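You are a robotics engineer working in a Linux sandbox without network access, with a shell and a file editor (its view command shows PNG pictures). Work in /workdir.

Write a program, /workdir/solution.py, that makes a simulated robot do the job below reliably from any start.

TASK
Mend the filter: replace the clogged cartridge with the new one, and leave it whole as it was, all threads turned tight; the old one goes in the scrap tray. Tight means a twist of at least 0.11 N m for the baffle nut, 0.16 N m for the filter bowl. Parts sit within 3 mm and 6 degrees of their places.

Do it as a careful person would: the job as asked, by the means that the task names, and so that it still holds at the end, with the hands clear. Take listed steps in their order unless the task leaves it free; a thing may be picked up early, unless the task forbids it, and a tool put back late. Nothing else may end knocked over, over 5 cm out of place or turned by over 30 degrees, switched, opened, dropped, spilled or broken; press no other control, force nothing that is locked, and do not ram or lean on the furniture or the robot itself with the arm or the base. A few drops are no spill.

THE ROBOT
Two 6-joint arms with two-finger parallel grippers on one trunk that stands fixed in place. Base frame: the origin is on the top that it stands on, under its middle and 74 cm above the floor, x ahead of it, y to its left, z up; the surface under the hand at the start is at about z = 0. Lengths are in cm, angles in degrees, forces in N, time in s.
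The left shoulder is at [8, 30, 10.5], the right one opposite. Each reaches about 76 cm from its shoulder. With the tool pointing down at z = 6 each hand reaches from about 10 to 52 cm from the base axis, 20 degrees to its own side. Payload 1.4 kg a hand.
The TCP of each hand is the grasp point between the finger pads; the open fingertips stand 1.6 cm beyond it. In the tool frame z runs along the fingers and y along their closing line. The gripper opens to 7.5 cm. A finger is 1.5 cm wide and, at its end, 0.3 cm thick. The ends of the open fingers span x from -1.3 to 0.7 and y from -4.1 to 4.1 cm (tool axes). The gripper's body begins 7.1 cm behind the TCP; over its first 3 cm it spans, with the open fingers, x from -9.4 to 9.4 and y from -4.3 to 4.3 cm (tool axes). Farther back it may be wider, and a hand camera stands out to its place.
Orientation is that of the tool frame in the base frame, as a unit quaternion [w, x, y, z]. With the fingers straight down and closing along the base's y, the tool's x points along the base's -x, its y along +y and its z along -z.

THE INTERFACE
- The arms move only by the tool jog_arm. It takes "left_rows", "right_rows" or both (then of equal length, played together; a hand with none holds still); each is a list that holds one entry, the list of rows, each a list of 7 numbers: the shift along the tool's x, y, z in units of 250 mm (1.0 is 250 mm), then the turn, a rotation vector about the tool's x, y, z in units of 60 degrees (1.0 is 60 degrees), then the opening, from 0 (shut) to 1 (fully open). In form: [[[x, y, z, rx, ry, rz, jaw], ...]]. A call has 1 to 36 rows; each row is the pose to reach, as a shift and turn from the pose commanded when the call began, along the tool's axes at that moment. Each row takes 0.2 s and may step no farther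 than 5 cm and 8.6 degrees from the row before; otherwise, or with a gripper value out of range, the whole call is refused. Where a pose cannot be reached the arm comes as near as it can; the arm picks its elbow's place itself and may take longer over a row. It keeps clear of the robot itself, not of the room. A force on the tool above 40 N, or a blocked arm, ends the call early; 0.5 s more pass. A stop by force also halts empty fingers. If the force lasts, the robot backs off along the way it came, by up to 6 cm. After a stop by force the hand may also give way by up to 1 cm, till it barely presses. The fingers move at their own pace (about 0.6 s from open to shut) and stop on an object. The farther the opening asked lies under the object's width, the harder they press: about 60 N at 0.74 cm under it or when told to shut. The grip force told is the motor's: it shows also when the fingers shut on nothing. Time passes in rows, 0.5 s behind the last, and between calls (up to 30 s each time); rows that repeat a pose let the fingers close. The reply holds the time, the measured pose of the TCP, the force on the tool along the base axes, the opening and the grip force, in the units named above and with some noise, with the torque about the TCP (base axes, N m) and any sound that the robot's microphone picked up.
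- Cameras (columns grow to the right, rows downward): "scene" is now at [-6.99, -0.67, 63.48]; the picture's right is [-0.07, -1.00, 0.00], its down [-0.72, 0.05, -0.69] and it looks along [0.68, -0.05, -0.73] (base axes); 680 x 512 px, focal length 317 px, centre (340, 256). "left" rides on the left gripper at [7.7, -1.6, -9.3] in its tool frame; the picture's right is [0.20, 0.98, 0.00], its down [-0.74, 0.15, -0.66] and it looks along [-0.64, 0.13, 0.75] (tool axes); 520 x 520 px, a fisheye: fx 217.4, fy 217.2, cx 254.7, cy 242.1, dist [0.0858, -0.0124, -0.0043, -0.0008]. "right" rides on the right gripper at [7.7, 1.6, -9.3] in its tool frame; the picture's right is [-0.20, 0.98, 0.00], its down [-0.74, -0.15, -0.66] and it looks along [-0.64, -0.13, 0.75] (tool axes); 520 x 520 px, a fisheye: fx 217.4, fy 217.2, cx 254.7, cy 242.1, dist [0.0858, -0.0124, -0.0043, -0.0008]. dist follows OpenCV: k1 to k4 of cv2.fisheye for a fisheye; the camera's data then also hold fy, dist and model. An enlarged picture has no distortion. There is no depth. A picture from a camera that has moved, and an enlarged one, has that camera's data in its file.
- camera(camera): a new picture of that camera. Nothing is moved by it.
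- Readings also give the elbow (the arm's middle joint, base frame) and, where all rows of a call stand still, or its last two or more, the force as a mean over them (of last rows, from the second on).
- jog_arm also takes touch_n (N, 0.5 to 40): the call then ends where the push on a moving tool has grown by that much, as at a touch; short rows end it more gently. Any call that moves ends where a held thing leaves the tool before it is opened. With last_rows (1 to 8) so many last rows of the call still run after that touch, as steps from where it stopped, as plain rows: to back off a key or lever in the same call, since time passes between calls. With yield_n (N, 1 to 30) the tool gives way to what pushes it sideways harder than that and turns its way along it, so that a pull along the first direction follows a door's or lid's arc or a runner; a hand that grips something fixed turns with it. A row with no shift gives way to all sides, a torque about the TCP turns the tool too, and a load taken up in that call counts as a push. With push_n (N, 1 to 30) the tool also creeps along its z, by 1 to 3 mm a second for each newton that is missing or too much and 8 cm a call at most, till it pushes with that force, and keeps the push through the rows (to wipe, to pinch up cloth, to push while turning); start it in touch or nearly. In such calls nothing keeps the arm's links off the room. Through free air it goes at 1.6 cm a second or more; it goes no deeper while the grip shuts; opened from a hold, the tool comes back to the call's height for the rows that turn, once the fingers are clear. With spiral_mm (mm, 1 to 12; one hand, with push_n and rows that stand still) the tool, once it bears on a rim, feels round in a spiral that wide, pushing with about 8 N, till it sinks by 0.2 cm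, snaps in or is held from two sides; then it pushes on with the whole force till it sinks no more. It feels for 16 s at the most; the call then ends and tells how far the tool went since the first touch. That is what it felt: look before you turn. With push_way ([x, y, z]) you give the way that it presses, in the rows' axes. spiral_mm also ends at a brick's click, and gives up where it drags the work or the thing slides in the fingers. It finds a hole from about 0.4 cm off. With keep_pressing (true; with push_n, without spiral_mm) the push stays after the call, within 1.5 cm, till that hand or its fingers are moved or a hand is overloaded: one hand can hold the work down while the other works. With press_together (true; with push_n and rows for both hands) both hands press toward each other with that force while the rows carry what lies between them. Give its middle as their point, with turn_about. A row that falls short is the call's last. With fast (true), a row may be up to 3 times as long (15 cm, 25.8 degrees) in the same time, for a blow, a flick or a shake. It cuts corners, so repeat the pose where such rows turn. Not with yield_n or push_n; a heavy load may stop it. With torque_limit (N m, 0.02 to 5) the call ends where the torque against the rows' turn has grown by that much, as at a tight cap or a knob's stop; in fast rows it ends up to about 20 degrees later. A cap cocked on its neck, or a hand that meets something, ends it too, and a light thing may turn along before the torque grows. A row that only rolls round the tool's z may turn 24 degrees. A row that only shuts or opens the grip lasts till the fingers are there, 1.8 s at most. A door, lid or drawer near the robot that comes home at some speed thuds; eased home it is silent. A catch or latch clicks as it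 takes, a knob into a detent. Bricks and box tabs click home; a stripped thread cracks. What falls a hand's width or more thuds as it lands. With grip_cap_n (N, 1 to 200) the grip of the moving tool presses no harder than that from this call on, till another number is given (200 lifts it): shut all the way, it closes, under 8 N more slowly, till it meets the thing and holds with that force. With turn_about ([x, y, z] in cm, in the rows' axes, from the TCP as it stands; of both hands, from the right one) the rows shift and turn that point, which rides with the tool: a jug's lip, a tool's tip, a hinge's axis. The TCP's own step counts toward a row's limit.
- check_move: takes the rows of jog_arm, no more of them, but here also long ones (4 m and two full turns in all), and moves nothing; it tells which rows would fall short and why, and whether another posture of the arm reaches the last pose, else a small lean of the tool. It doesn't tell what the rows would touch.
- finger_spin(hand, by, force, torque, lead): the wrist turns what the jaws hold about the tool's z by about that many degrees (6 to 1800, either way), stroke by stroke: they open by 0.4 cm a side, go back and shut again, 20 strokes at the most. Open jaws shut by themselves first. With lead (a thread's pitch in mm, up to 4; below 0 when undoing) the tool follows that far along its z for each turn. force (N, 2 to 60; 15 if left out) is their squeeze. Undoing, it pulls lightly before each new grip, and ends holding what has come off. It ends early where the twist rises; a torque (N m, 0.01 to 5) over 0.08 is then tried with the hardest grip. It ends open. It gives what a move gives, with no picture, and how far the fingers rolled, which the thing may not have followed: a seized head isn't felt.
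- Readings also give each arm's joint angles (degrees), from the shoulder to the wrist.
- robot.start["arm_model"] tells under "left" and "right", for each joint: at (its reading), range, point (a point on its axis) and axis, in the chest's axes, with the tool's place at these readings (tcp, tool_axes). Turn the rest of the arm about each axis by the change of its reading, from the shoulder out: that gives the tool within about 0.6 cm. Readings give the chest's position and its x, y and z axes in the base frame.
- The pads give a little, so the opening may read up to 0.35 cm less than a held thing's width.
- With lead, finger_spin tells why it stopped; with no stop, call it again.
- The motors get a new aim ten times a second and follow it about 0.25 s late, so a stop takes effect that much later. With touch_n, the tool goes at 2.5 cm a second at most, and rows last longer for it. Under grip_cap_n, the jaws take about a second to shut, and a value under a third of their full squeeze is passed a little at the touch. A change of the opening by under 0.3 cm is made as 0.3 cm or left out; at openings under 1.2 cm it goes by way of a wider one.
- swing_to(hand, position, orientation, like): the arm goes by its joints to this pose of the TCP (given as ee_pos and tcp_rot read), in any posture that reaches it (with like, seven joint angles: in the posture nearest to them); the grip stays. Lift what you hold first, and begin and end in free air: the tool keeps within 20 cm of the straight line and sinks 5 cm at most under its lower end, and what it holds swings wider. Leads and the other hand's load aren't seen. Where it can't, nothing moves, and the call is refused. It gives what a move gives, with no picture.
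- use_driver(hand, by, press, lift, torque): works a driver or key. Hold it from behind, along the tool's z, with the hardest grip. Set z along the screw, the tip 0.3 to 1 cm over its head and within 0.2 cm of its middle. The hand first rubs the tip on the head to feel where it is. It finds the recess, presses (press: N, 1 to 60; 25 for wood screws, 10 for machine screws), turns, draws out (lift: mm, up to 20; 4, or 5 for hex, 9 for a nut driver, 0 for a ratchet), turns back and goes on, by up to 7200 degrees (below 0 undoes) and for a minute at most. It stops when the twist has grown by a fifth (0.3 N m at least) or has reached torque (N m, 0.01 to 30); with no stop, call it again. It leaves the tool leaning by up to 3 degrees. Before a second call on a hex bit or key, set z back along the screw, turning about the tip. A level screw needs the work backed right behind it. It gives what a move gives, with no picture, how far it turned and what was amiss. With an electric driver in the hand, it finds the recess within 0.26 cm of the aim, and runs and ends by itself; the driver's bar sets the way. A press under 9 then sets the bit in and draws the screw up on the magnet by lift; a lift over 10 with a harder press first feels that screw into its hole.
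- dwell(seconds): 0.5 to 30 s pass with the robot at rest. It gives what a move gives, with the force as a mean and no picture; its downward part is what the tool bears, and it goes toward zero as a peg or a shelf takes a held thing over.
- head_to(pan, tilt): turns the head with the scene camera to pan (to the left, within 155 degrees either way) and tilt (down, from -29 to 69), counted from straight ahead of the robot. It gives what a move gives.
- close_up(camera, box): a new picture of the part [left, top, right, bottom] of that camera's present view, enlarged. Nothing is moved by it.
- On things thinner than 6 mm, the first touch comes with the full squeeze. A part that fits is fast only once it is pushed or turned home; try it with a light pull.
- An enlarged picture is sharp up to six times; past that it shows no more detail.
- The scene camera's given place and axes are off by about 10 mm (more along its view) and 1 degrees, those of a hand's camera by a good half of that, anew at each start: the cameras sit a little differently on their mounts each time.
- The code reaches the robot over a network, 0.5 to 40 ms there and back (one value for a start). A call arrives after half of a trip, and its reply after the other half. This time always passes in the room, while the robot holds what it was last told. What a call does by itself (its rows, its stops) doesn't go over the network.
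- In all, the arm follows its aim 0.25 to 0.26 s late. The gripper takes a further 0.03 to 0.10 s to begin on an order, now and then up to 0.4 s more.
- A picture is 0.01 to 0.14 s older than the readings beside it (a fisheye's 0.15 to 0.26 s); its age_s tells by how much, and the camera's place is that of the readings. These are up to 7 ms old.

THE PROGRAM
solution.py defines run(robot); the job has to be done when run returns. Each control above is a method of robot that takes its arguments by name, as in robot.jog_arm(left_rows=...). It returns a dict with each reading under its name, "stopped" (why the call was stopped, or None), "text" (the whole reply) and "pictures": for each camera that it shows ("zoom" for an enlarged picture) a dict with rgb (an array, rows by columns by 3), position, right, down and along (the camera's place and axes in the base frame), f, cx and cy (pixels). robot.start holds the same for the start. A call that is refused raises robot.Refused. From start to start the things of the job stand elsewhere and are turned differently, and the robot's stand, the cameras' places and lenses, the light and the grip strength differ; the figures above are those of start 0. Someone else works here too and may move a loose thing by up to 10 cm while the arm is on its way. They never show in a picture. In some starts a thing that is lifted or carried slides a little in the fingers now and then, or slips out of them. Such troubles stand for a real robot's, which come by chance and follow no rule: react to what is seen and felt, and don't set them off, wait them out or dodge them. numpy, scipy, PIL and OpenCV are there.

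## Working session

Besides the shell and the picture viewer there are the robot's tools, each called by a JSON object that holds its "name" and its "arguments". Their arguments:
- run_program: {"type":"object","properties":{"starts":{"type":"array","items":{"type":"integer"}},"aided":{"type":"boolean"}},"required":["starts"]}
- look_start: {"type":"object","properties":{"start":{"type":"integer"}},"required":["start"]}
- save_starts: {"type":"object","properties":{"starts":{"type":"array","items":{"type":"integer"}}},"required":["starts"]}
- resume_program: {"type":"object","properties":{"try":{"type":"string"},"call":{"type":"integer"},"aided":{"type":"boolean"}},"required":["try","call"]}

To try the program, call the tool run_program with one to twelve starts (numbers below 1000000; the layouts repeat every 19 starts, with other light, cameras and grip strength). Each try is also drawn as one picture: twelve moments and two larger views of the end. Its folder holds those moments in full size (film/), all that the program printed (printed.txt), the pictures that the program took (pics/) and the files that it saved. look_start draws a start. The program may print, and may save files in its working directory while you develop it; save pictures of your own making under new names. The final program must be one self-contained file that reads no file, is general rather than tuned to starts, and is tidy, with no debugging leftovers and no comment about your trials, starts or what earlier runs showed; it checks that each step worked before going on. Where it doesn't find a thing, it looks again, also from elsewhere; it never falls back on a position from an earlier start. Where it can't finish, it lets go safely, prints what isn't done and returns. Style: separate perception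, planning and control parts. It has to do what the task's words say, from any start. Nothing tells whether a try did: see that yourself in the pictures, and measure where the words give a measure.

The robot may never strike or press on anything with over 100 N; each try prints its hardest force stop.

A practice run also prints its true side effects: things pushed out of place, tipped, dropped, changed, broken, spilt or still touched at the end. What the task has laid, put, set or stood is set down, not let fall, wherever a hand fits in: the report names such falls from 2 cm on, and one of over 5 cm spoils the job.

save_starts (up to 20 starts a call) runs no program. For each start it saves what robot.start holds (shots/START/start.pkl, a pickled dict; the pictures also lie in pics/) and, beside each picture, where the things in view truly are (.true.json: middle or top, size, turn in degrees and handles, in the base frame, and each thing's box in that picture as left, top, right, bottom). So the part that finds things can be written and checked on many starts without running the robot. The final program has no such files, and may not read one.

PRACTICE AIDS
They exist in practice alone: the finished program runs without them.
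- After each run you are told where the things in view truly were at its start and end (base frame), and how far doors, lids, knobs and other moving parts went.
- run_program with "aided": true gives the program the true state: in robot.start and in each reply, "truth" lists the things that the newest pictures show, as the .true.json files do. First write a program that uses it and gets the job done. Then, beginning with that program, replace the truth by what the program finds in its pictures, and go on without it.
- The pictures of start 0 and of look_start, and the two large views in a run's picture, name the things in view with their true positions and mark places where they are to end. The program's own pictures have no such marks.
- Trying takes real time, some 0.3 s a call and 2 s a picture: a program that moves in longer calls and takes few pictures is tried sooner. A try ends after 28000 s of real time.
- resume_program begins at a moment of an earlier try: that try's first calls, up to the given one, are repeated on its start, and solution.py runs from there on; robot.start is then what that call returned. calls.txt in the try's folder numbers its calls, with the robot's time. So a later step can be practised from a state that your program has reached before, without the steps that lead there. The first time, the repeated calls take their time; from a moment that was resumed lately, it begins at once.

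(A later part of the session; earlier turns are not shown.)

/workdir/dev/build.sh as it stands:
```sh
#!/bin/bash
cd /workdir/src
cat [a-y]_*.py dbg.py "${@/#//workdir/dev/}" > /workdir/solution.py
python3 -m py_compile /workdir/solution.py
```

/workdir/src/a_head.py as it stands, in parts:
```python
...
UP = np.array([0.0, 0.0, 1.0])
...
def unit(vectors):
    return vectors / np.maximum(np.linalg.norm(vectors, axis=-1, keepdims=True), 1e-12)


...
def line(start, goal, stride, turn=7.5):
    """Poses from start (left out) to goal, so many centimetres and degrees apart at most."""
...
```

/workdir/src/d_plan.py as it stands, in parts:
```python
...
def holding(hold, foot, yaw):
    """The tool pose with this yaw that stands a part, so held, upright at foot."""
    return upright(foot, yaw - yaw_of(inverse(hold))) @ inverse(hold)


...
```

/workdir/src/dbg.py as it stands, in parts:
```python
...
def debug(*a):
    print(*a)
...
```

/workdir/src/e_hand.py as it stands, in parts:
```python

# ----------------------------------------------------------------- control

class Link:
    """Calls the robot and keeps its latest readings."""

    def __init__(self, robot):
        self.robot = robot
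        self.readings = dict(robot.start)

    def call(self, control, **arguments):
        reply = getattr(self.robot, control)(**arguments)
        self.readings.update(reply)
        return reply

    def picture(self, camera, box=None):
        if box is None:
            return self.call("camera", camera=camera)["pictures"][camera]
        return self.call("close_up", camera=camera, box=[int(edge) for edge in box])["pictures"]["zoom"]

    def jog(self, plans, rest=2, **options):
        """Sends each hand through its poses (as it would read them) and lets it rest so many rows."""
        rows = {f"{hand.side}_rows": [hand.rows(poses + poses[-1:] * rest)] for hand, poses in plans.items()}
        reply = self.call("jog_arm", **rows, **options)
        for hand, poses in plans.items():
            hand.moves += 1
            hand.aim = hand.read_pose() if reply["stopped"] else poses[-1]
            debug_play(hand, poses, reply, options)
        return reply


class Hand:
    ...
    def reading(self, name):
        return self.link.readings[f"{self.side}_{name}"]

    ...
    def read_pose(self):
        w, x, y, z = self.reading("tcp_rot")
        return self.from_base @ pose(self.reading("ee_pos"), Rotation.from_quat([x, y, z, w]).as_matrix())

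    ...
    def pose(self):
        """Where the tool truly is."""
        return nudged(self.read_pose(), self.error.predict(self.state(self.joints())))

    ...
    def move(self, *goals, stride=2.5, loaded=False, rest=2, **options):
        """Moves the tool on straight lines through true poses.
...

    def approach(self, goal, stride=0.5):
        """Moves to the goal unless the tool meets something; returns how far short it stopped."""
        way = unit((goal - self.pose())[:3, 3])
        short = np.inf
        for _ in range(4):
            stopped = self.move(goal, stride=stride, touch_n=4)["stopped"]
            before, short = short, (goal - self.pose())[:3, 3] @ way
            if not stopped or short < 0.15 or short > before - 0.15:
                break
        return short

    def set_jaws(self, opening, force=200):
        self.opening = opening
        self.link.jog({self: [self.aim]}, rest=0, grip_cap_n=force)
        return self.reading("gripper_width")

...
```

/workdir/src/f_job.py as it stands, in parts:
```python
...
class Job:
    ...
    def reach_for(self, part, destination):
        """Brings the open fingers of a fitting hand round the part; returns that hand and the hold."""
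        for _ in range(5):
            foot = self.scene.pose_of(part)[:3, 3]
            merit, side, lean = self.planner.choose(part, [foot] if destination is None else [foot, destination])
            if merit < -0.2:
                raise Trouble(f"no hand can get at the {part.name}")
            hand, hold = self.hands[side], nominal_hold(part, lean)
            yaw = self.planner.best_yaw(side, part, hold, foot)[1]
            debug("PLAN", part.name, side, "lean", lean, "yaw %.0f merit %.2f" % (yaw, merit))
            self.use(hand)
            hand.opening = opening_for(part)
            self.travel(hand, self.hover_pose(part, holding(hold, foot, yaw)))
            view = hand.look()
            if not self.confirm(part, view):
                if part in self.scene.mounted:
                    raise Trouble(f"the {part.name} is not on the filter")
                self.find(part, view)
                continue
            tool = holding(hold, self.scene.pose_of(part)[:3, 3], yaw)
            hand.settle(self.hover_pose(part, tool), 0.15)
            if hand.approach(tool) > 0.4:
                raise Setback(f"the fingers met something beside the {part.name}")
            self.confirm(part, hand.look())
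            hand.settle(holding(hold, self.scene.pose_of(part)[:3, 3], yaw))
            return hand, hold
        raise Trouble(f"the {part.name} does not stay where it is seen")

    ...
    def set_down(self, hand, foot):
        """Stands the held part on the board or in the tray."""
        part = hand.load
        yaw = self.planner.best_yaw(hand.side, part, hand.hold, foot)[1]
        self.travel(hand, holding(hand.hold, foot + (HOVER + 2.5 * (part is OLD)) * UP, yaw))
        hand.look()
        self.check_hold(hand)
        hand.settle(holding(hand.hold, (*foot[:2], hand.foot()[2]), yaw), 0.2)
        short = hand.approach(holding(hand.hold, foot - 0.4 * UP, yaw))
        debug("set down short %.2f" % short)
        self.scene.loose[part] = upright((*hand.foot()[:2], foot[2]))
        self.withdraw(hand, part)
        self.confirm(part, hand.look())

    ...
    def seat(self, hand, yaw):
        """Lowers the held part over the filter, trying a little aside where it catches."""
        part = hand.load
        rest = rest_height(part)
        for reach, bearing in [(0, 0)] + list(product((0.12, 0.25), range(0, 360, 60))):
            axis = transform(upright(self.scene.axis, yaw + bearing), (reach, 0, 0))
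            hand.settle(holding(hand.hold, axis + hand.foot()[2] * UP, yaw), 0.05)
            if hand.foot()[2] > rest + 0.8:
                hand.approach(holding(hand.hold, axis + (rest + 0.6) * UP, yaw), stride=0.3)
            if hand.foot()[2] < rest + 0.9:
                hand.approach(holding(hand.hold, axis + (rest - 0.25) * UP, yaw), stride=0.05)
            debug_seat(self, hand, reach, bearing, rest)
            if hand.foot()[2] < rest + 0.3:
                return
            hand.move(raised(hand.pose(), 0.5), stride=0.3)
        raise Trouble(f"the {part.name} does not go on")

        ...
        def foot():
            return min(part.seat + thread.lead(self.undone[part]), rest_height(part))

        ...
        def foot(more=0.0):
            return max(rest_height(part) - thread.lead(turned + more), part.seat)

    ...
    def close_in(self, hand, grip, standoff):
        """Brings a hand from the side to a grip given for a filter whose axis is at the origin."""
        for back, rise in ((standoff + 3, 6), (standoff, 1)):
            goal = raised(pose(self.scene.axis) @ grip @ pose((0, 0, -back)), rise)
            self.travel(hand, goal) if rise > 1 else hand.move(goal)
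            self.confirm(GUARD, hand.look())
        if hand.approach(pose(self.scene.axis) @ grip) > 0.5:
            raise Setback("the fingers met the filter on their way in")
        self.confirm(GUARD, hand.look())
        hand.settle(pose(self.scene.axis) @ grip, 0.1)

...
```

{"name": "run_program", "arguments": {"starts": [0,1,2,3,4,6,7,8], "aided": true}}

```text
start 0: the program ran to its end; ended at 93 s after 53 calls; force stops 0; side effects: none; picture: runs/026_start0/film.png
truly, at the start (base frame, cm): cartridge middle [31.7, -8.8, 2.5], turned -68.0 degrees; baffle nut middle [34.0, -1.0, 9.0], turned -90.0 degrees; filter bowl middle [34.0, -1.0, 9.0], turned -90.0 degrees; bowl guard middle [34.0, -1.0, 7.9], turned -90.0 degrees; scrap tray top [37.8, 9.0, 1.2], turned 4.0 degrees; grey t-shirt middle [30.7, 46.7, 4.4], its own corners (two of the hem, then the upper outer ends) [[31.6, 37.3, 0.4], [28.8, 47.7, 0.2], [43.6, 38.6, 1.2], [24.8, 39.8, 0.1]], the middle of its top edge [34.0, 57.7, 0.4], 12% lying open; scrap tray middle [37.8, 9.0, 2.2], turned 4.0 degrees; yellow cloth middle [26.6, -48.0, 1.7], its own corners [[36.7, -45.4, 0.8], [34.6, -53.5, 0.1], [21.4, -51.5, 0.1], [21.7, -37.9, 0.1]], 29% lying open; filter head middle [34.0, -1.0, 5.2], turned -90.0 degrees; filter leaflet middle [58.8, -4.7, 13.3], turned -90.0 degrees; filter service board middle [34.0, -1.0, 1.0], turned -90.0 degrees
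truly, at the end (base frame, cm): cartridge middle [31.7, -8.8, 2.5], turned -68.0 degrees; baffle nut middle [34.0, -1.0, 9.0], turned -90.0 degrees; filter bowl middle [34.0, -1.0, 9.0], turned -90.0 degrees; bowl guard middle [34.0, -1.0, 7.9], turned -90.0 degrees; clogged cartridge middle [34.0, -1.0, 6.6], turned -90.0 degrees; scrap tray top [37.8, 9.0, 1.2], turned 4.0 degrees; grey t-shirt middle [30.7, 46.7, 4.4], its own corners (two of the hem, then the upper outer ends) [[31.6, 37.3, 0.4], [28.8, 47.7, 0.2], [43.6, 38.6, 1.2], [24.8, 39.8, 0.1]], the middle of its top edge [34.0, 57.7, 0.4], 12% lying open; scrap tray middle [37.8, 9.0, 2.2], turned 4.0 degrees; yellow cloth middle [26.6, -48.0, 1.7], its own corners [[36.7, -45.4, 0.8], [34.6, -53.5, 0.1], [21.4, -51.5, 0.1], [21.7, -37.9, 0.1]], 29% lying open; filter head middle [34.0, -1.0, 5.2], turned -90.0 degrees; filter service board middle [34.0, -1.0, 1.0], turned -90.0 degrees; filter leaflet middle [58.8, -4.7, 13.3], turned -90.0 degrees
(-16, 0) 0.01/0.04/1 -0.04/0.06/1 0.04/0.08/1 -0.04/0.10/1 0.10/0.09/1 0.06/0.11/1 -0.00/0.07/1 -0.08/0.04/0
  touch 3 stops 6  touch 5 stops 0  touch 8 stops 0
(-3, 29) -0.09/0.09/1 -0.11/0.07/0 -0.01/0.09/0 -0.10/0.06/1 -0.02/0.10/1 -0.08/0.10/1 -0.07/0.08/1 -0.02/0.14/1
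  touch 3 stops 5  touch 5 stops 0  touch 8 stops 0

start 1: the program ran to its end; ended at 92 s after 52 calls; force stops 0; side effects: none; picture: runs/026_start1/film.png
truly, at the start (base frame, cm): cartridge middle [29.5, 12.0, 2.5], turned -21.0 degrees; baffle nut middle [29.0, 4.0, 9.0], turned -90.0 degrees; filter bowl middle [29.0, 4.0, 9.0], turned -90.0 degrees; bowl guard middle [29.0, 4.0, 7.9], turned -90.0 degrees; scrap tray top [33.5, -13.5, 1.2], turned -90.0 degrees; scrap tray middle [33.5, -13.5, 2.2], turned -90.0 degrees; yellow cloth middle [21.6, -43.0, 1.7], its own corners [[31.7, -40.4, 0.8], [29.6, -48.5, 0.1], [16.4, -46.5, 0.1], [16.7, -32.9, 0.1]], 29% lying open; filter leaflet middle [53.1, 6.9, 13.3], turned -87.0 degrees; grey t-shirt middle [25.7, 51.7, 4.4], its own corners (two of the hem, then the upper outer ends) [[26.6, 42.3, 0.4], [23.8, 52.7, 0.2], [38.6, 43.6, 1.2], [19.8, 44.8, 0.1]], the middle of its top edge [29.0, 62.7, 0.4], 12% lying open; filter head middle [29.0, 4.0, 5.2], turned -90.0 degrees; filter service board middle [29.0, 4.0, 1.0], turned -90.0 degrees
truly, at the end (base frame, cm): cartridge middle [29.5, 12.0, 2.5], turned -21.0 degrees; baffle nut middle [29.0, 4.0, 9.0], turned -90.0 degrees; filter bowl middle [29.0, 4.0, 9.0], turned -90.0 degrees; bowl guard middle [29.0, 4.0, 7.9], turned -90.0 degrees; clogged cartridge middle [29.0, 4.0, 6.6], turned -90.0 degrees; scrap tray top [33.5, -13.5, 1.2], turned -90.0 degrees; grey t-shirt middle [25.7, 51.7, 4.4], its own corners (two of the hem, then the upper outer ends) [[26.6, 42.3, 0.4], [23.8, 52.7, 0.2], [38.6, 43.6, 1.2], [19.8, 44.8, 0.1]], the middle of its top edge [29.0, 62.7, 0.4], 12% lying open; yellow cloth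 middle [21.6, -43.0, 1.7], its own corners [[31.7, -40.4, 0.8], [29.6, -48.5, 0.1], [16.4, -46.5, 0.1], [16.7, -32.9, 0.1]], 29% lying open; filter head middle [29.0, 4.0, 5.2], turned -90.0 degrees; filter service board middle [29.0, 4.0, 1.0], turned -90.0 degrees; scrap tray middle [33.5, -13.5, 2.2], turned -90.0 degrees; filter leaflet middle [53.1, 6.9, 13.3], turned -87.0 degrees
(-16, 0) 0.05/0.12/1 0.07/0.15/1 0.10/0.11/-0 0.09/0.18/1 0.08/0.22/1 0.08/0.24/1 0.09/0.15/1 0.13/0.14/1
  touch 3 stops 6  touch 5 stops 0  touch 8 stops 0
(-3, 29) 0.00/0.02/2 -0.11/0.05/1 -0.09/0.11/1 -0.06/0.12/1 0.02/0.06/0 -0.08/0.19/1 -0.04/0.16/1 -0.04/0.21/1
  touch 3 stops 4  touch 5 stops 0  touch 8 stops 0

start 2: the program ran to its end; ended at 92 s after 49 calls; force stops 0; side effects: none; picture: runs/026_start2/film.png
truly, at the start (base frame, cm): cartridge middle [40.6, 22.6, 2.5], turned -75.0 degrees; baffle nut middle [34.0, 14.0, 9.0], turned -90.0 degrees; filter bowl middle [34.0, 14.0, 9.0], turned -90.0 degrees; bowl guard middle [34.0, 14.0, 7.9], turned -90.0 degrees; clogged cartridge middle [34.0, 14.0, 6.6], turned -90.0 degrees; scrap tray top [38.5, -3.5, 1.2], turned -90.0 degrees; yellow cloth middle [26.6, -33.0, 1.7], its own corners [[36.7, -30.4, 0.8], [34.6, -38.5, 0.1], [21.4, -36.5, 0.1], [21.7, -22.9, 0.1]], 29% lying open; filter head middle [34.0, 14.0, 5.2], turned -90.0 degrees; filter service board middle [34.0, 14.0, 1.0], turned -90.0 degrees; scrap tray middle [38.5, -3.5, 2.2], turned -90.0 degrees; filter leaflet middle [60.6, 9.4, 13.3], turned -91.0 degrees; grey t-shirt middle [30.7, 61.7, 4.4], its own corners (two of the hem, then the upper outer ends) [[31.6, 52.3, 0.4], [28.8, 62.7, 0.2], [43.6, 53.6,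 1.2], [24.8, 54.8, 0.1]], the middle of its top edge [34.0, 72.7, 0.4], 12% lying open
truly, at the end (base frame, cm): cartridge middle [40.6, 22.6, 2.5], turned -75.0 degrees; baffle nut middle [34.0, 14.0, 9.0], turned -90.0 degrees; filter bowl middle [34.0, 14.0, 9.0], turned -90.0 degrees; bowl guard middle [34.0, 14.0, 7.9], turned -90.0 degrees; clogged cartridge middle [34.0, 14.0, 6.6], turned -90.0 degrees; scrap tray top [38.5, -3.5, 1.2], turned -90.0 degrees; grey t-shirt middle [30.7, 61.7, 4.4], its own corners (two of the hem, then the upper outer ends) [[31.6, 52.3, 0.4], [28.8, 62.7, 0.2], [43.6, 53.6, 1.2], [24.8, 54.8, 0.1]], the middle of its top edge [34.0, 72.7, 0.4], 12% lying open; yellow cloth middle [26.6, -33.0, 1.7], its own corners [[36.7, -30.4, 0.8], [34.6, -38.5, 0.1], [21.4, -36.5, 0.1], [21.7, -22.9, 0.1]], 29% lying open; filter head middle [34.0, 14.0, 5.2], turned -90.0 degrees; filter service board middle [34.0, 14.0, 1.0], turned -90.0 degrees; scrap tray middle [38.5, -3.5, 2.2], turned -90.0 degrees; filter leaflet middle [60.6, 9.4, 13.3], turned -91.0 degrees
(-16, 0) 0.05/0.07/1 0.06/0.11/1 -0.01/0.12/1 0.07/0.03/0 0.03/0.07/1 0.01/0.06/1 -0.00/0.07/1 -0.04/0.16/1
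  touch 3 stops 0  touch 5 stops 0  touch 8 stops 0
(-3, 29) -0.02/0.17/1 0.10/0.04/-1 0.03/0.07/1 0.07/0.12/1 0.09/0.04/1 -0.06/0.06/1 0.03/0.13/1 0.00/0.04/1
  touch 3 stops 4  touch 5 stops 0  touch 8 stops 0

start 3: the program ran to its end; ended at 97 s after 58 calls; force stops 0; side effects: none; picture: runs/026_start3/film.png
truly, at the start (base frame, cm): cartridge middle [36.1, 12.8, 2.5], turned -68.0 degrees; baffle nut middle [34.0, 4.0, 9.0], turned -90.0 degrees; filter bowl middle [34.0, 4.0, 9.0], turned -90.0 degrees; bowl guard middle [34.0, 4.0, 7.9], turned -90.0 degrees; scrap tray top [38.5, -13.5, 1.2], turned -90.0 degrees; scrap tray middle [38.5, -13.5, 2.2], turned -90.0 degrees; yellow cloth middle [26.6, -43.0, 1.7], its own corners [[36.7, -40.4, 0.8], [34.6, -48.5, 0.1], [21.4, -46.5, 0.1], [21.7, -32.9, 0.1]], 29% lying open; grey t-shirt middle [30.7, 51.7, 4.4], its own corners (two of the hem, then the upper outer ends) [[31.6, 42.3, 0.4], [28.8, 52.7, 0.2], [43.6, 43.6, 1.2], [24.8, 44.8, 0.1]], the middle of its top edge [34.0, 62.7, 0.4], 12% lying open; filter head middle [34.0, 4.0, 5.2], turned -90.0 degrees; filter service board middle [34.0, 4.0, 1.0], turned -90.0 degrees; filter leaflet middle [60.2, -1.9, 13.3], turned -95.0 degrees
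truly, at the end (base frame, cm): cartridge middle [36.1, 12.8, 2.5], turned -68.0 degrees; baffle nut middle [34.0, 4.0, 9.0], turned -90.0 degrees; filter bowl middle [34.0, 4.0, 9.0], turned -90.0 degrees; bowl guard middle [34.0, 4.0, 7.9], turned -90.0 degrees; clogged cartridge middle [34.0, 4.0, 6.6], turned -90.0 degrees; scrap tray top [38.5, -13.5, 1.2], turned -90.0 degrees; grey t-shirt middle [30.7, 51.7, 4.4], its own corners (two of the hem, then the upper outer ends) [[31.6, 42.3, 0.4], [28.8, 52.7, 0.2], [43.6, 43.6, 1.2], [24.8, 44.8, 0.1]], the middle of its top edge [34.0, 62.7, 0.4], 12% lying open; yellow cloth middle [26.6, -43.0, 1.7], its own corners [[36.7, -40.4, 0.8], [34.6, -48.5, 0.1], [21.4, -46.5, 0.1], [21.7, -32.9, 0.1]], 29% lying open; filter head middle [34.0, 4.0, 5.2], turned -90.0 degrees; filter service board middle [34.0, 4.0, 1.0], turned -90.0 degrees; scrap tray middle [38.5, -13.5, 2.2], turned -90.0 degrees; filter leaflet middle [60.2, -1.9, 13.3], turned -95.0 degrees
(-16, 0) 0.02/0.07/1 0.12/0.04/1 0.03/0.05/1 0.10/0.03/1 0.04/0.03/1 -0.04/0.07/2 -0.01/0.06/1 0.01/0.02/1
  touch 3 stops 6  touch 5 stops 0  touch 8 stops 0
(-3, 29) 0.00/0.09/1 0.00/0.06/2 -0.02/0.07/2 0.02/0.04/1 0.02/0.02/1 -0.06/0.02/1 -0.08/0.08/1 0.08/0.07/1
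  touch 3 stops 6  touch 5 stops 0  touch 8 stops 0

start 4: the program ran to its end; ended at 94 s after 54 calls; force stops 0; side effects: none; picture: runs/026_start4/film.png
truly, at the start (base frame, cm): cartridge middle [29.8, 14.2, 2.5], turned -107.0 degrees; baffle nut middle [34.0, -1.0, 9.0], turned -90.0 degrees; filter bowl middle [34.0, -1.0, 9.0], turned -90.0 degrees; bowl guard middle [34.0, -1.0, 7.9], turned -90.0 degrees; scrap tray top [38.5, -18.5, 1.2], turned -90.0 degrees; scrap tray middle [38.5, -18.5, 2.2], turned -90.0 degrees; grey t-shirt middle [30.7, 46.7, 4.4], its own corners (two of the hem, then the upper outer ends) [[31.6, 37.3, 0.4], [28.8, 47.7, 0.2], [43.6, 38.6, 1.2], [24.8, 39.8, 0.1]], the middle of its top edge [34.0, 57.7, 0.4], 12% lying open; yellow cloth middle [26.6, -48.0, 1.7], its own corners [[36.7, -45.4, 0.8], [34.6, -53.5, 0.1], [21.4, -51.5, 0.1], [21.7, -37.9, 0.1]], 29% lying open; filter leaflet middle [60.0, -6.9, 13.3], turned -86.0 degrees; filter head middle [34.0, -1.0, 5.2], turned -90.0 degrees; filter service board middle [34.0, -1.0, 1.0], turned -90.0 degrees
truly, at the end (base frame, cm): cartridge middle [29.8, 14.2, 2.5], turned -107.0 degrees; baffle nut middle [34.0, -1.0, 9.0], turned -90.0 degrees; filter bowl middle [34.0, -1.0, 9.0], turned -90.0 degrees; bowl guard middle [34.0, -1.0, 7.9], turned -90.0 degrees; clogged cartridge middle [34.0, -1.0, 6.6], turned -90.0 degrees; scrap tray top [38.5, -18.5, 1.2], turned -90.0 degrees; grey t-shirt middle [30.7, 46.7, 4.4], its own corners (two of the hem, then the upper outer ends) [[31.6, 37.3, 0.4], [28.8, 47.7, 0.2], [43.6, 38.6, 1.2], [24.8, 39.8, 0.1]], the middle of its top edge [34.0, 57.7, 0.4], 12% lying open;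 yellow cloth middle [26.6, -48.0, 1.7], its own corners [[36.7, -45.4, 0.8], [34.6, -53.5, 0.1], [21.4, -51.5, 0.1], [21.7, -37.9, 0.1]], 29% lying open; filter head middle [34.0, -1.0, 5.2], turned -90.0 degrees; filter service board middle [34.0, -1.0, 1.0], turned -90.0 degrees; scrap tray middle [38.5, -18.5, 2.2], turned -90.0 degrees; filter leaflet middle [60.0, -6.9, 13.3], turned -86.0 degrees
(-16, 0) -0.10/0.07/0 -0.03/0.08/1 -0.04/0.02/1 -0.01/0.03/1 -0.01/0.07/1 -0.14/0.08/1 -0.10/0.12/0 -0.04/0.07/1
  touch 3 stops 6  touch 5 stops 0  touch 8 stops 0
(-3, 29) 0.09/0.04/1 0.03/0.07/1 0.08/0.08/1 0.08/0.05/1 0.07/0.09/1 0.10/0.04/1 0.04/0.05/1 0.05/0.06/1
  touch 3 stops 5  touch 5 stops 0  touch 8 stops 0

start 6: the program ran to its end; ended at 95 s after 57 calls; force stops 0; side effects: none; picture: runs/026_start6/film.png
truly, at the start (base frame, cm): cartridge middle [36.8, 20.2, 2.5], turned -144.0 degrees; baffle nut middle [34.0, 4.0, 9.0], turned -90.0 degrees; filter bowl middle [34.0, 4.0, 9.0], turned -90.0 degrees; bowl guard middle [34.0, 4.0, 7.9], turned -90.0 degrees; scrap tray top [38.5, -13.5, 1.2], turned -90.0 degrees; scrap tray middle [38.5, -13.5, 2.2], turned -90.0 degrees; yellow cloth middle [26.6, -43.0, 1.7], its own corners [[36.7, -40.4, 0.8], [34.6, -48.5, 0.1], [21.4, -46.5, 0.1], [21.7, -32.9, 0.1]], 29% lying open; grey t-shirt middle [30.7, 51.7, 4.4], its own corners (two of the hem, then the upper outer ends) [[31.6, 42.3, 0.4], [28.8, 52.7, 0.2], [43.6, 43.6, 1.2], [24.8, 44.8, 0.1]], the middle of its top edge [34.0, 62.7, 0.4], 12% lying open; filter head middle [34.0, 4.0, 5.2], turned -90.0 degrees; filter service board middle [34.0, 4.0, 1.0], turned -90.0 degrees; filter leaflet middle [56.6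, -0.9, 13.3], turned -89.0 degrees
truly, at the end (base frame, cm): cartridge middle [36.8, 20.2, 2.5], turned -144.0 degrees; baffle nut middle [34.0, 4.0, 9.0], turned -90.0 degrees; filter bowl middle [34.0, 4.0, 9.0], turned -90.0 degrees; bowl guard middle [34.0, 4.0, 7.9], turned -90.0 degrees; clogged cartridge middle [34.0, 4.0, 6.6], turned -90.0 degrees; scrap tray top [38.5, -13.5, 1.2], turned -90.0 degrees; grey t-shirt middle [30.7, 51.7, 4.4], its own corners (two of the hem, then the upper outer ends) [[31.6, 42.3, 0.4], [28.8, 52.7, 0.2], [43.6, 43.6, 1.2], [24.8, 44.8, 0.1]], the middle of its top edge [34.0, 62.7, 0.4], 12% lying open; yellow cloth middle [26.6, -43.0, 1.7], its own corners [[36.7, -40.4, 0.8], [34.6, -48.5, 0.1], [21.4, -46.5, 0.1], [21.7, -32.9, 0.1]], 29% lying open; filter head middle [34.0, 4.0, 5.2], turned -90.0 degrees; filter service board middle [34.0, 4.0, 1.0], turned -90.0 degrees; scrap tray middle [38.5, -13.5, 2.2], turned -90.0 degrees; filter leaflet middle [56.6, -0.9, 13.3], turned -89.0 degrees
(-16, 0) 0.09/0.02/-0 0.09/0.06/1 0.06/0.02/1 0.16/0.03/1 0.14/0.03/1 0.02/0.02/1 0.03/0.07/1 0.14/0.05/1
  touch 3 stops 6  touch 5 stops 0  touch 8 stops 0
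(-3, 29) 0.09/0.08/1 0.10/0.06/1 0.15/0.10/1 0.12/0.09/1 0.09/0.08/1 0.10/0.07/1 0.15/0.08/1 0.12/0.10/1
  touch 3 stops 6  touch 5 stops 0  touch 8 stops 0

start 7: the program ran to its end; ended at 95 s after 54 calls; force stops 0; side effects: none; picture: runs/026_start7/film.png
truly, at the start (base frame, cm): cartridge middle [26.5, 16.0, 2.5], turned 137.0 degrees; baffle nut middle [29.0, 4.0, 9.0], turned -90.0 degrees; filter bowl middle [29.0, 4.0, 9.0], turned -90.0 degrees; bowl guard middle [29.0, 4.0, 7.9], turned -90.0 degrees; scrap tray top [33.5, -13.5, 1.2], turned -90.0 degrees; scrap tray middle [33.5, -13.5, 2.2], turned -90.0 degrees; yellow cloth middle [21.6, -43.0, 1.7], its own corners [[31.7, -40.4, 0.8], [29.6, -48.5, 0.1], [16.4, -46.5, 0.1], [16.7, -32.9, 0.1]], 29% lying open; filter leaflet middle [51.5, -4.9, 13.3], turned -90.0 degrees; grey t-shirt middle [25.7, 51.7, 4.4], its own corners (two of the hem, then the upper outer ends) [[26.6, 42.3, 0.4], [23.8, 52.7, 0.2], [38.6, 43.6, 1.2], [19.8, 44.8, 0.1]], the middle of its top edge [29.0, 62.7, 0.4], 12% lying open; filter head middle [29.0, 4.0, 5.2], turned -90.0 degrees; filter service board middle [29.0, 4.0, 1.0], turned -90.0 degrees
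truly, at the end (base frame, cm): cartridge middle [26.5, 16.0, 2.5], turned 137.0 degrees; baffle nut middle [29.0, 4.0, 9.0], turned -90.0 degrees; filter bowl middle [29.0, 4.0, 9.0], turned -90.0 degrees; bowl guard middle [29.0, 4.0, 7.9], turned -90.0 degrees; clogged cartridge middle [29.0, 4.0, 6.6], turned -90.0 degrees; scrap tray top [33.5, -13.5, 1.2], turned -90.0 degrees; grey t-shirt middle [25.7, 51.7, 4.4], its own corners (two of the hem, then the upper outer ends) [[26.6, 42.3, 0.4], [23.8, 52.7, 0.2], [38.6, 43.6, 1.2], [19.8, 44.8, 0.1]], the middle of its top edge [29.0, 62.7, 0.4], 12% lying open; yellow cloth middle [21.6, -43.0, 1.7], its own corners [[31.7, -40.4, 0.8], [29.6, -48.5, 0.1], [16.4, -46.5, 0.1], [16.7, -32.9, 0.1]], 29% lying open; filter head middle [29.0, 4.0, 5.2], turned -90.0 degrees; filter service board middle [29.0, 4.0, 1.0], turned -90.0 degrees; scrap tray middle [33.5, -13.5, 2.2], turned -90.0 degrees; filter leaflet middle [51.5, -4.9, 13.3], turned -90.0 degrees
(-16, 0) 0.10/0.04/1 0.18/0.08/1 0.05/0.13/1 0.14/0.12/0 0.05/0.19/1 0.06/0.11/0 0.09/0.15/1 0.05/0.13/1
  touch 3 stops 6  touch 5 stops 0  touch 8 stops 0
(-3, 29) 0.04/0.06/1 0.12/0.12/1 0.16/0.11/1 0.14/0.15/1 0.13/0.16/1 0.13/0.10/1 0.12/0.07/1 0.23/0.08/1
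  touch 3 stops 2  touch 5 stops 0  touch 8 stops 0

start 8: the program ran to its end; ended at 98 s after 57 calls; force stops 0; side effects: none; picture: runs/026_start8/film.png
truly, at the start (base frame, cm): cartridge middle [33.9, 17.4, 2.5], turned -106.0 degrees; baffle nut middle [34.0, 4.0, 9.0], turned -90.0 degrees; filter bowl middle [34.0, 4.0, 9.0], turned -90.0 degrees; bowl guard middle [34.0, 4.0, 7.9], turned -90.0 degrees; clogged cartridge middle [34.0, 4.0, 6.6], turned -90.0 degrees; scrap tray top [38.5, -13.5, 1.2], turned -90.0 degrees; scrap tray middle [38.5, -13.5, 2.2], turned -90.0 degrees; yellow cloth middle [26.6, -43.0, 1.7], its own corners [[36.7, -40.4, 0.8], [34.6, -48.5, 0.1], [21.4, -46.5, 0.1], [21.7, -32.9, 0.1]], 29% lying open; grey t-shirt middle [30.7, 51.7, 4.4], its own corners (two of the hem, then the upper outer ends) [[31.6, 42.3, 0.4], [28.8, 52.7, 0.2], [43.6, 43.6, 1.2], [24.8, 44.8, 0.1]], the middle of its top edge [34.0, 62.7, 0.4], 12% lying open; filter head middle [34.0, 4.0, 5.2], turned -90.0 degrees; filter service board middle [34.0, 4.0, 1.0], turned -90.0 degrees; filter leaflet middle [60.5, 3.1, 13.3], turned -95.0 degrees
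truly, at the end (base frame, cm): cartridge middle [33.9, 17.4, 2.5], turned -106.0 degrees; baffle nut middle [34.0, 4.0, 9.0], turned -90.0 degrees; filter bowl middle [34.0, 4.0, 9.0], turned -90.0 degrees; bowl guard middle [34.0, 4.0, 7.9], turned -90.0 degrees; clogged cartridge middle [34.0, 4.0, 6.6], turned -90.0 degrees; scrap tray top [38.5, -13.5, 1.2], turned -90.0 degrees; grey t-shirt middle [30.7, 51.7, 4.4], its own corners (two of the hem, then the upper outer ends) [[31.6, 42.3, 0.4], [28.8, 52.7, 0.2], [43.6, 43.6, 1.2], [24.8, 44.8, 0.1]], the middle of its top edge [34.0, 62.7, 0.4], 12% lying open; yellow cloth middle [26.6, -43.0, 1.7], its own corners [[36.7, -40.4, 0.8], [34.6, -48.5, 0.1], [21.4, -46.5, 0.1], [21.7, -32.9, 0.1]], 29% lying open; filter head middle [34.0, 4.0, 5.2], turned -90.0 degrees; filter service board middle [34.0, 4.0, 1.0], turned -90.0 degrees; scrap tray middle [38.5, -13.5, 2.2], turned -90.0 degrees; filter leaflet middle [60.5, 3.1, 13.3], turned -95.0 degrees
(-16, 0) -0.02/0.04/1 -0.01/0.08/1 0.03/0.04/1 -0.02/0.11/1 0.09/0.10/1 0.06/0.06/1 0.04/0.08/1 -0.06/0.13/1
  touch 3 stops 6  touch 5 stops 0  touch 8 stops 0
(-3, 29) -0.04/0.16/0 0.00/0.13/1 0.04/0.10/1 -0.04/0.15/1 0.01/0.12/1 -0.06/0.13/1 -0.05/0.18/1 -0.01/0.19/1
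  touch 3 stops 6  touch 5 stops 0  touch 8 stops 0
```

```bash
cd /workdir; python3 - <<'E'
p='src/e_hand.py'; s=open(p).read()
a=s.index("    def approach(self"); b=s.index("    def set_jaws")
s=s[:a]+'''    def push(self, way):
        """How hard the resting tool presses in a direction."""
        return -self.from_base[:3, :3] @ self.reading("mean force") @ way

    def creep(self, goal):
        """Goes towards the goal in small steps; true if the tool met something and stopped there."""
        way = unit((goal - self.pose())[:3, 3])
        self.aim = self.read_pose()
        for tool in line(self.pose(), goal, 0.15):
            self.move(tool, stride=0.06, loaded=True)
            if self.push(way) > CONTACT:
                return True
        return False

    def approach(self, goal):
        """Goes to the goal at a slow pace; true if the tool met something and stopped there.

        The joints' friction can pass for a touch, so each stop is tested at rest.
        """
        for touch in (6, 8, 10, 13, 16):
            if not self.move(goal, stride=0.5, touch_n=touch)["stopped"]:
                return False
            if self.creep(line(self.pose(), goal, 0.15)[:3][-1]):
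                break
        return True

'''+s[b:]
s=s.replace('''class Link:''','''CONTACT = 4.0           # N that a resting tool reads only when it presses on something


class Link:''')
s=s.replace('''# ----------------------------------------------------------------- control

CONTACT''','''# ----------------------------------------------------------------- control

CONTACT''')
open(p,'w').write(s)
p='src/f_job.py'; s=open(p).read()
s=s.replace("if hand.approach(tool) > 0.4:","if hand.approach(tool):")
s=s.replace('''        short = hand.approach(holding(hand.hold, foot - 0.4 * UP, yaw))
        debug("set down short %.2f" % short)
''','''        if not hand.approach(holding(hand.hold, foot + 0.3 * UP, yaw)):
            hand.creep(holding(hand.hold, foot - 0.8 * UP, yaw))
        debug("set down at %.2f" % (hand.foot()[2] - foot[2]))
''')
s=s.replace('''            if hand.foot()[2] > rest + 0.8:
                hand.approach(holding(hand.hold, axis + (rest + 0.6) * UP, yaw), stride=0.3)
            if hand.foot()[2] < rest + 0.9:
                hand.approach(holding(hand.hold, axis + (rest - 0.25) * UP, yaw), stride=0.05)
''','''            if hand.foot()[2] < rest + 1 or not hand.approach(holding(hand.hold, axis + (rest + 0.8) * UP, yaw)):
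                hand.creep(holding(hand.hold, axis + (rest - 0.8) * UP, yaw))
''')
s=s.replace("if hand.approach(pose(self.scene.axis) @ grip) > 0.5:","if hand.approach(pose(self.scene.axis) @ grip):")
open(p,'w').write(s)
E
dev/build.sh
```

```text
(no output)
```

{"name": "run_program", "arguments": {"starts": [5], "aided": true}}

```text
start 5: the program crashed; ended at 96 s after 58 calls; force stops 1, the hardest at 44 N; side effects: filter guard is still touched; picture: runs/027_start5/film.png
truly, at the start (base frame, cm): cartridge middle [30.3, 26.2, 2.5], turned 45.0 degrees; baffle nut middle [34.0, 14.0, 9.0], turned -90.0 degrees; filter bowl middle [34.0, 14.0, 9.0], turned -90.0 degrees; bowl guard middle [34.0, 14.0, 7.9], turned -90.0 degrees; clogged cartridge middle [34.0, 14.0, 6.6], turned -90.0 degrees; scrap tray top [38.5, -3.5, 1.2], turned -90.0 degrees; yellow cloth middle [26.6, -33.0, 1.7], its own corners [[36.7, -30.4, 0.8], [34.6, -38.5, 0.1], [21.4, -36.5, 0.1], [21.7, -22.9, 0.1]], 29% lying open; filter head middle [34.0, 14.0, 5.2], turned -90.0 degrees; filter service board middle [34.0, 14.0, 1.0], turned -90.0 degrees; filter leaflet middle [58.2, 7.7, 13.3], turned -93.0 degrees; scrap tray middle [38.5, -3.5, 2.2], turned -90.0 degrees; grey t-shirt middle [30.7, 61.7, 4.4], its own corners (two of the hem, then the upper outer ends) [[31.6, 52.3, 0.4], [28.8, 62.7, 0.2], [43.6, 53.6, 1.2], [24.8, 54.8, 0.1]], the middle of its top edge [34.0, 72.7, 0.4], 12% lying open
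truly, at the end (base frame, cm): cartridge middle [30.3, 26.2, 2.5], turned 45.0 degrees; baffle nut middle [33.9, 14.1, 9.2], turned -90.0 degrees; filter bowl middle [33.9, 14.1, 9.2], turned -90.0 degrees; bowl guard middle [33.9, 14.1, 8.1], turned -90.0 degrees; clogged cartridge middle [33.9, 14.1, 6.8], turned -90.0 degrees; scrap tray top [38.5, -3.5, 1.2], turned -90.0 degrees; filter head middle [33.9, 14.1, 5.3], turned -90.0 degrees; filter service board middle [34.0, 14.0, 1.0], turned -90.0 degrees; scrap tray middle [38.5, -3.5, 2.2], turned -90.0 degrees; yellow cloth middle [26.6, -33.0, 1.7], its own corners [[36.7, -30.4, 0.8], [34.6, -38.5, 0.1], [21.4, -36.5, 0.1], [21.7, -22.9, 0.1]], 29% lying open; filter leaflet middle [58.2, 7.7, 13.3], turned -93.0 degrees
 tool passed its limit at 44 N (the readings are from after the stop)
   l t68 10 [0.03 0.01 9.46 y-70 l58 s-0] lag [-0.03 -0.07 0.02|-0.1 -0.1 0.1] F -0 5 1.7 Tz 0.02 w 4.97 58 
   r t68 10 [-0.18 -0.05 13.55 y111 l72 s-0] lag [-0.18 0.24 -0.23|-0.3 0.2 0.4] F -0 -4 4.3 Tz 0.05 w 0.67 49 
   l t70 1 [0.02 0.06 9.45 y-70 l58 s-0] lag [-0.04 -0.02 0.01|-0.1 -0.0 0.2] F -0 1 0.3 Tz 0.02 w 7.47 0 
   l t72 6 [-2.17 6.24 19.73 y-71 l59 s0] lag [0.14 -0.20 0.04|-0.6 -1.3 -0.7] F -1 -1 -1.1 Tz 0.03 w 7.47 0 
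   r t73 1 [-0.12 -0.17 12.95 y110 l71 s0] lag [-0.10 0.13 -0.82|-1.5 0.1 -0.6] F 0 -1 2.5 Tz 0.0 w 2.97 1 
   r t75 6 [2.34 -7.47 21.03 y109 l69 s0] lag [-0.07 -0.17 -0.54|-1.7 0.3 -1.0] F -3 -1 -0.8 Tz -0.03 w 2.97 0 
STEP take_off bowl guard t75 cpu 3 head (array([0. , 0. , 5.2]), -90.0, 0)
PLAN bowl guard left lean 20 yaw -28 merit 1.00
   r t82 32 [-4.12 -51.67 22.91 y0 l28 s-0] lag [0.22 0.04 -0.08|-0.1 -0.1 0.5] F -1 1 -2.0 Tz 0.02 w 2.97 0 
   l t86 13 [-0.01 0.04 16.60 y-28 l20 s-0] lag [-0.04 0.01 0.19|-0.4 -0.2 -0.4] F -2 1 -1.5 Tz -0.05 w 7.47 0 
  fix l [-0.04 -0.33 -0.19|0.2 -0.2 0.2] sd 0.08
  CONFIRM bowl guard [-0.03  0.01  5.  ] score 0.55 ERR [-0.03  0.01  0.  ] y-90.0 t0
   l t87 1 [-0.03 -0.00 16.41 y-27 l20 s-0] lag [0.01 -0.01 0.01|-0.0 0.3 0.4] F 2 -2 1.2 Tz 0.01 w 7.47 0 
   l t91 14 [-0.05 0.13 9.62 y-28 l20 s0] lag [-0.02 0.12 0.03|0.2 0.2 0.0] F -0 -0 1.2 Tz 0.04 w 7.47 0 
  fix l [-0.02 -0.08 -0.02|-0.0 -0.1 -0.1] sd 0.06
  CONFIRM bowl guard [-0.05  0.03  5.  ] score 0.59 ERR [-0.05  0.03  0.  ] y-90.0 t0
   l t93 1 [-0.07 0.03 9.50 y-28 l20 s-0] lag [-0.03 0.09 -0.07|0.1 0.3 -0.0] F -0 0 0.2 Tz 0.04 w 5.11 27 
  fix l [0.00 -0.03 -0.04|0.1 0.2 0.0] sd 0.06
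   l t94 3 [-0.10 0.03 9.86 y-28 l19 s0] lag [-0.02 0.01 -0.31|0.2 0.2 0.0] F 0 0 -4.8 Tz -0.01 w 5.11 27 
  fix l [0.01 -0.04 -0.04|-0.0 -0.0 -0.0] sd 0.06
  RISE 0.33 [0.  0.1 5.5]
   l t96 3 [-0.15 -0.03 9.64 y-28 l20 s0] lag [-0.07 -0.05 0.16|-0.0 -0.1 -0.1] F 3 -1 -1.9 Tz 0.01 w 5.11 27 
Traceback (most recent call last):
  File "solution.py", line 1345, in run
    job.take_off(part)
    ~~~~~~~~~~~~^^^^^^
  File "solution.py", line 1177, in take_off
    raise Trouble(f"the {part.name} does not come off")
<run_path>.Trouble: the bowl guard does not come off
```

```bash
cd /workdir; sed -n '18,75p' runs/027_start5/printed.txt | cut -c1-220; grep -B8 -A3 -h "pop" runs/0{09,10,11,12}*/printed.txt | cut -c1-200 | head -60
```

```text
  CONFIRM bowl guard [-0.14  0.22  5.  ] score 0.54 ERR [-0.14  0.22  0.  ] y-90.0 t0
   r t35 3 [0.62 -2.79 15.30 y110 l72 s0] lag [-0.31 -0.06 -0.13|-0.2 0.2 0.4] F 2 1 0.7 Tz 0.01 w 3.01 0 
  fix r [0.16 -0.15 -0.14|0.0 0.1 0.1] sd 0.18
  CONFIRM bowl guard [-0.08 -0.05  5.  ] score 0.58 ERR [-0.08 -0.05  0.  ] y-90.0 t0
   r t38 7 [0.24 -0.32 13.75 y110 l72 s0] lag [0.22 -0.01 0.25|0.2 0.1 0.0] F -0 -1 1.1 Tz 0.01 w 3.01 0 
  fix r [0.13 -0.04 0.04|-0.1 -0.0 0.0] sd 0.19
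  CONFIRM bowl guard [-0.07 -0.08  5.  ] score 0.52 ERR [-0.07 -0.08  0.  ] y-90.0 t0
   r t39 1 [-0.10 -0.34 13.24 y110 l72 s0] lag [-0.12 0.00 -0.26|-0.2 0.2 -0.0] F 3 2 -0.1 Tz -0.01 w 3.01 0 
   r t40 1 [0.05 -0.30 13.56 y110 l72 s-0] lag [0.03 0.04 0.06|0.0 -0.0 0.1] F -1 -0 -1.5 Tz 0.04 w 3.01 0 
   r t42 1 [0.02 -0.28 13.77 y110 l72 s-0] lag [-0.01 0.05 0.28|0.5 -0.4 0.3] F 1 1 0.2 Tz 0.0 w 0.67 49 
   l t46 16 [-2.44 6.05 19.83 y-70 l58 s0] lag [-0.04 -0.24 0.08|-0.2 -0.1 0.1] F 0 0 0.9 Tz 0.02 w 7.5 0 
  fix l [-0.16 0.34 -0.20|0.5 0.6 0.0] sd 0.17
  CONFIRM bowl guard [ 0.02 -0.1   5.  ] score 0.56 ERR [ 0.02 -0.1   0.  ] y-90.0 t0
   l t48 3 [-1.34 3.88 13.26 y-71 l58 s0] lag [0.09 -0.00 0.11|0.0 -0.2 -0.5] F -0 1 0.5 Tz -0.02 w 7.5 0 
  fix l [-0.07 0.10 -0.05|0.2 0.2 0.2] sd 0.17
  CONFIRM bowl guard [0.04 0.01 5.  ] score 0.61 ERR [0.04 0.01 0.  ] y-90.0 t0
   l t51 12 [0.01 0.03 9.52 y-70 l58 s-0] lag [-0.03 0.02 0.01|-0.2 0.1 0.0] F 0 0 1.2 Tz -0.02 w 7.5 0 
  fix l [-0.09 0.07 -0.05|0.1 0.0 -0.0] sd 0.18
  CONFIRM bowl guard [0.03 0.03 5.  ] score 0.48 ERR [0.03 0.03 0.  ] y-90.0 t0
   l t53 1 [-0.01 0.04 9.45 y-70 l58 s-0] lag [-0.04 0.02 -0.06|0.1 0.2 0.0] F -2 1 -0.4 Tz -0.02 w 7.5 0 
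   l t54 1 [0.04 0.09 9.43 y-70 l58 s-0] lag [0.01 0.07 -0.08|0.0 0.3 0.0] F -2 0 0.3 Tz 0.03 w 4.97 58 
   l t55 1 [0.08 0.09 9.46 y-70 l58 s-0] lag [-0.22 0.31 -0.49|0.9 0.9 0.6] F 1 -0 1.7 Tz 0.08 w 4.97 58 
   r t55 1 [0.05 -0.33 13.60 y110 l72 s-0] lag [-0.00 0.43 1.40|3.1 -1.6 1.5] F 1 2 6.1 Tz -0.01 w 0.67 49 
   l t56 1 [0.06 -0.01 9.50 y-70 l58 s-0] lag [-0.49 0.51 -0.97|2.0 2.1 1.1] F -3 2 -2.3 Tz -0.02 w 4.97 58 
   r t56 1 [0.01 -0.29 13.49 y110 l72 s-0] lag [-0.06 0.69 2.08|4.8 -2.5 2.0] F 0 1 9.3 Tz 0.05 w 0.67 49 
   l t57 1 [0.07 -0.06 9.56 y-70 l58 s-0] lag [-0.72 0.76 -1.45|2.9 3.3 1.7] F 0 1 -4.9 Tz 0.06 w 4.97 58 
   r t57 1 [0.00 -0.31 13.38 y110 l72 s0] lag [-0.06 0.91 2.74|6.3 -3.0 3.1] F -3 -2 10.2 Tz -0.11 w 0.67 48 
   l t58 1 [0.10 -0.07 9.62 y-70 l58 s-0] lag [-0.93 1.06 -1.92|4.0 4.3 2.4] F -1 3 -10.2 Tz -0.1 w 4.97 58 
   r t58 1 [-0.09 -0.25 13.28 y110 l72 s0] lag [-0.18 1.19 3.40|7.6 -3.3 4.0] F -2 -3 15.9 Tz 0.03 w 0.67 48 
   l t59 1 [0.15 -0.07 9.63 y-70 l58 s-0] lag [-1.14 1.36 -2.44|5.0 5.5 3.0] F -4 4 -8.7 Tz 0.07 w 4.97 58 
   r t59 1 [-0.14 -0.27 13.13 y110 l72 s0] lag [-0.27 1.40 4.00|9.1 -3.4 4.9] F -2 -6 17.5 Tz 0.07 w 0.67 48 
   l t60 1 [0.20 -0.07 9.68 y-70 l59 s-0] lag [-1.32 1.66 -2.92|5.6 6.9 3.8] F -3 3 -8.9 Tz 0.12 w 4.97 59 
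   r t60 1 [-0.14 -0.24 13.01 y110 l72 s1] lag [-0.31 1.63 4.61|10.4 -3.5 5.7] F -1 -6 21.0 Tz 0.06 w 0.67 48 
   l t61 1 [0.24 -0.12 9.76 y-70 l59 s-0] lag [-1.52 1.91 -3.38|6.8 8.1 4.5] F -4 6 -14.5 Tz -0.11 w 4.97 58 
   r t61 1 [-0.15 -0.28 12.67 y110 l72 s1] lag [-0.36 1.82 5.00|11.7 -3.5 6.4] F -1 -6 22.4 Tz 0.1 w 0.67 48 
   l t62 1 [0.25 -0.18 9.79 y-70 l59 s-0] lag [-1.74 2.17 -3.88|7.9 9.3 5.2] F -3 10 -11.9 Tz -0.11 w 4.97 58 
   r t62 1 [-0.20 -0.31 12.30 y110 l72 s1] lag [-0.45 2.02 5.38|13.0 -3.7 7.0] F 1 -7 23.9 Tz 0.18 w 0.67 48 
   l t63 1 [0.33 -0.18 9.85 y-70 l59 s-0] lag [-1.89 2.48 -4.36|8.8 10.7 6.1] F -2 10 -11.4 Tz -0.13 w 4.97 58 
   r t63 1 [-0.17 -0.28 12.22 y110 l72 s1] lag [-0.44 2.31 6.02|14.1 -3.6 7.6] F 1 -9 28.3 Tz 0.1 w 0.67 49 
   l t64 1 [0.37 -0.20 9.87 y-69 l59 s-1] lag [-2.10 2.75 -4.90|9.5 12.3 7.1] F -6 12 -10.6 Tz 0.03 w 4.97 58 
   r t64 1 [-0.12 -0.24 12.12 y110 l72 s1] lag [-0.46 2.58 6.66|15.4 -3.6 8.1] F -1 -10 31.4 Tz 0.02 w 0.67 49 
   l t65 1 [0.46 -0.21 9.92 y-69 l59 s-1] lag [-2.24 3.02 -5.40|10.1 13.7 7.8] F -6 16 -9.9 Tz -0.18 w 4.97 58 
   r t65 1 [-0.03 -0.21 11.99 y109 l72 s2] lag [-0.41 2.85 7.26|16.9 -3.4 8.5] F -6 -18 33.9 Tz -0.06 w 0.67 49 
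   l t65 1 [0.27 0.13 9.60 y-68 l58 s-1] lag [-2.65 3.65 -6.28|12.2 16.1 9.4] F 0 1 0.2 Tz 0.02 w 4.97 58 stopped in row 2 (right hand): the force on the tool passed its limit at 44 N (the readings are from after the sto
   r t65 1 [0.08 0.02 13.50 y111 l74 s1] lag [-0.40 3.22 9.52|21.2 -4.4 10.6] F -3 -7 8.5 Tz -0.19 w 0.67 49 stopped in row 2 (right hand): the force on the tool passed its limit at 44 N (the readings are from after the 
   l t68 10 [0.03 0.01 9.46 y-70 l58 s-0] lag [-0.03 -0.07 0.02|-0.1 -0.1 0.1] F -0 5 1.7 Tz 0.02 w 4.97 58 
   r t68 10 [-0.18 -0.05 13.55 y111 l72 s-0] lag [-0.18 0.24 -0.23|-0.3 0.2 0.4] F -0 -4 4.3 Tz 0.05 w 0.67 49 
   l t70 1 [0.02 0.06 9.45 y-70 l58 s-0] lag [-0.04 -0.02 0.01|-0.1 -0.0 0.2] F -0 1 0.3 Tz 0.02 w 7.47 0 
   l t72 6 [-2.17 6.24 19.73 y-71 l59 s0] lag [0.14 -0.20 0.04|-0.6 -1.3 -0.7] F -1 -1 -1.1 Tz 0.03 w 7.47 0 
   r t73 1 [-0.12 -0.17 12.95 y110 l71 s0] lag [-0.10 0.13 -0.82|-1.5 0.1 -0.6] F 0 -1 2.5 Tz 0.0 w 2.97 1 
   r t75 6 [2.34 -7.47 21.03 y109 l69 s0] lag [-0.07 -0.17 -0.54|-1.7 0.3 -1.0] F -3 -1 -0.8 Tz -0.03 w 2.97 0 
STEP take_off bowl guard t75 cpu 3 head (array([0. , 0. , 5.2]), -90.0, 0)
PLAN bowl guard left lean 20 yaw -28 merit 1.00
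   r t82 32 [-4.12 -51.67 22.91 y0 l28 s-0] lag [0.22 0.04 -0.08|-0.1 -0.1 0.5] F -1 1 -2.0 Tz 0.02 w 2.97 0 
   l t86 13 [-0.01 0.04 16.60 y-28 l20 s-0] lag [-0.04 0.01 0.19|-0.4 -0.2 -0.4] F -2 1 -1.5 Tz -0.05 w 7.47 0 
  fix l [-0.04 -0.33 -0.19|0.2 -0.2 0.2] sd 0.08
  CONFIRM bowl guard [-0.03  0.01  5.  ] score 0.55 ERR [-0.03  0.01  0.  ] y-90.0 t0
   l t87 1 [-0.03 -0.00 16.41 y-27 l20 s-0] lag [0.01 -0.01 0.01|-0.0 0.3 0.4] F 2 -2 1.2 Tz 0.01 w 7.47 0 
```

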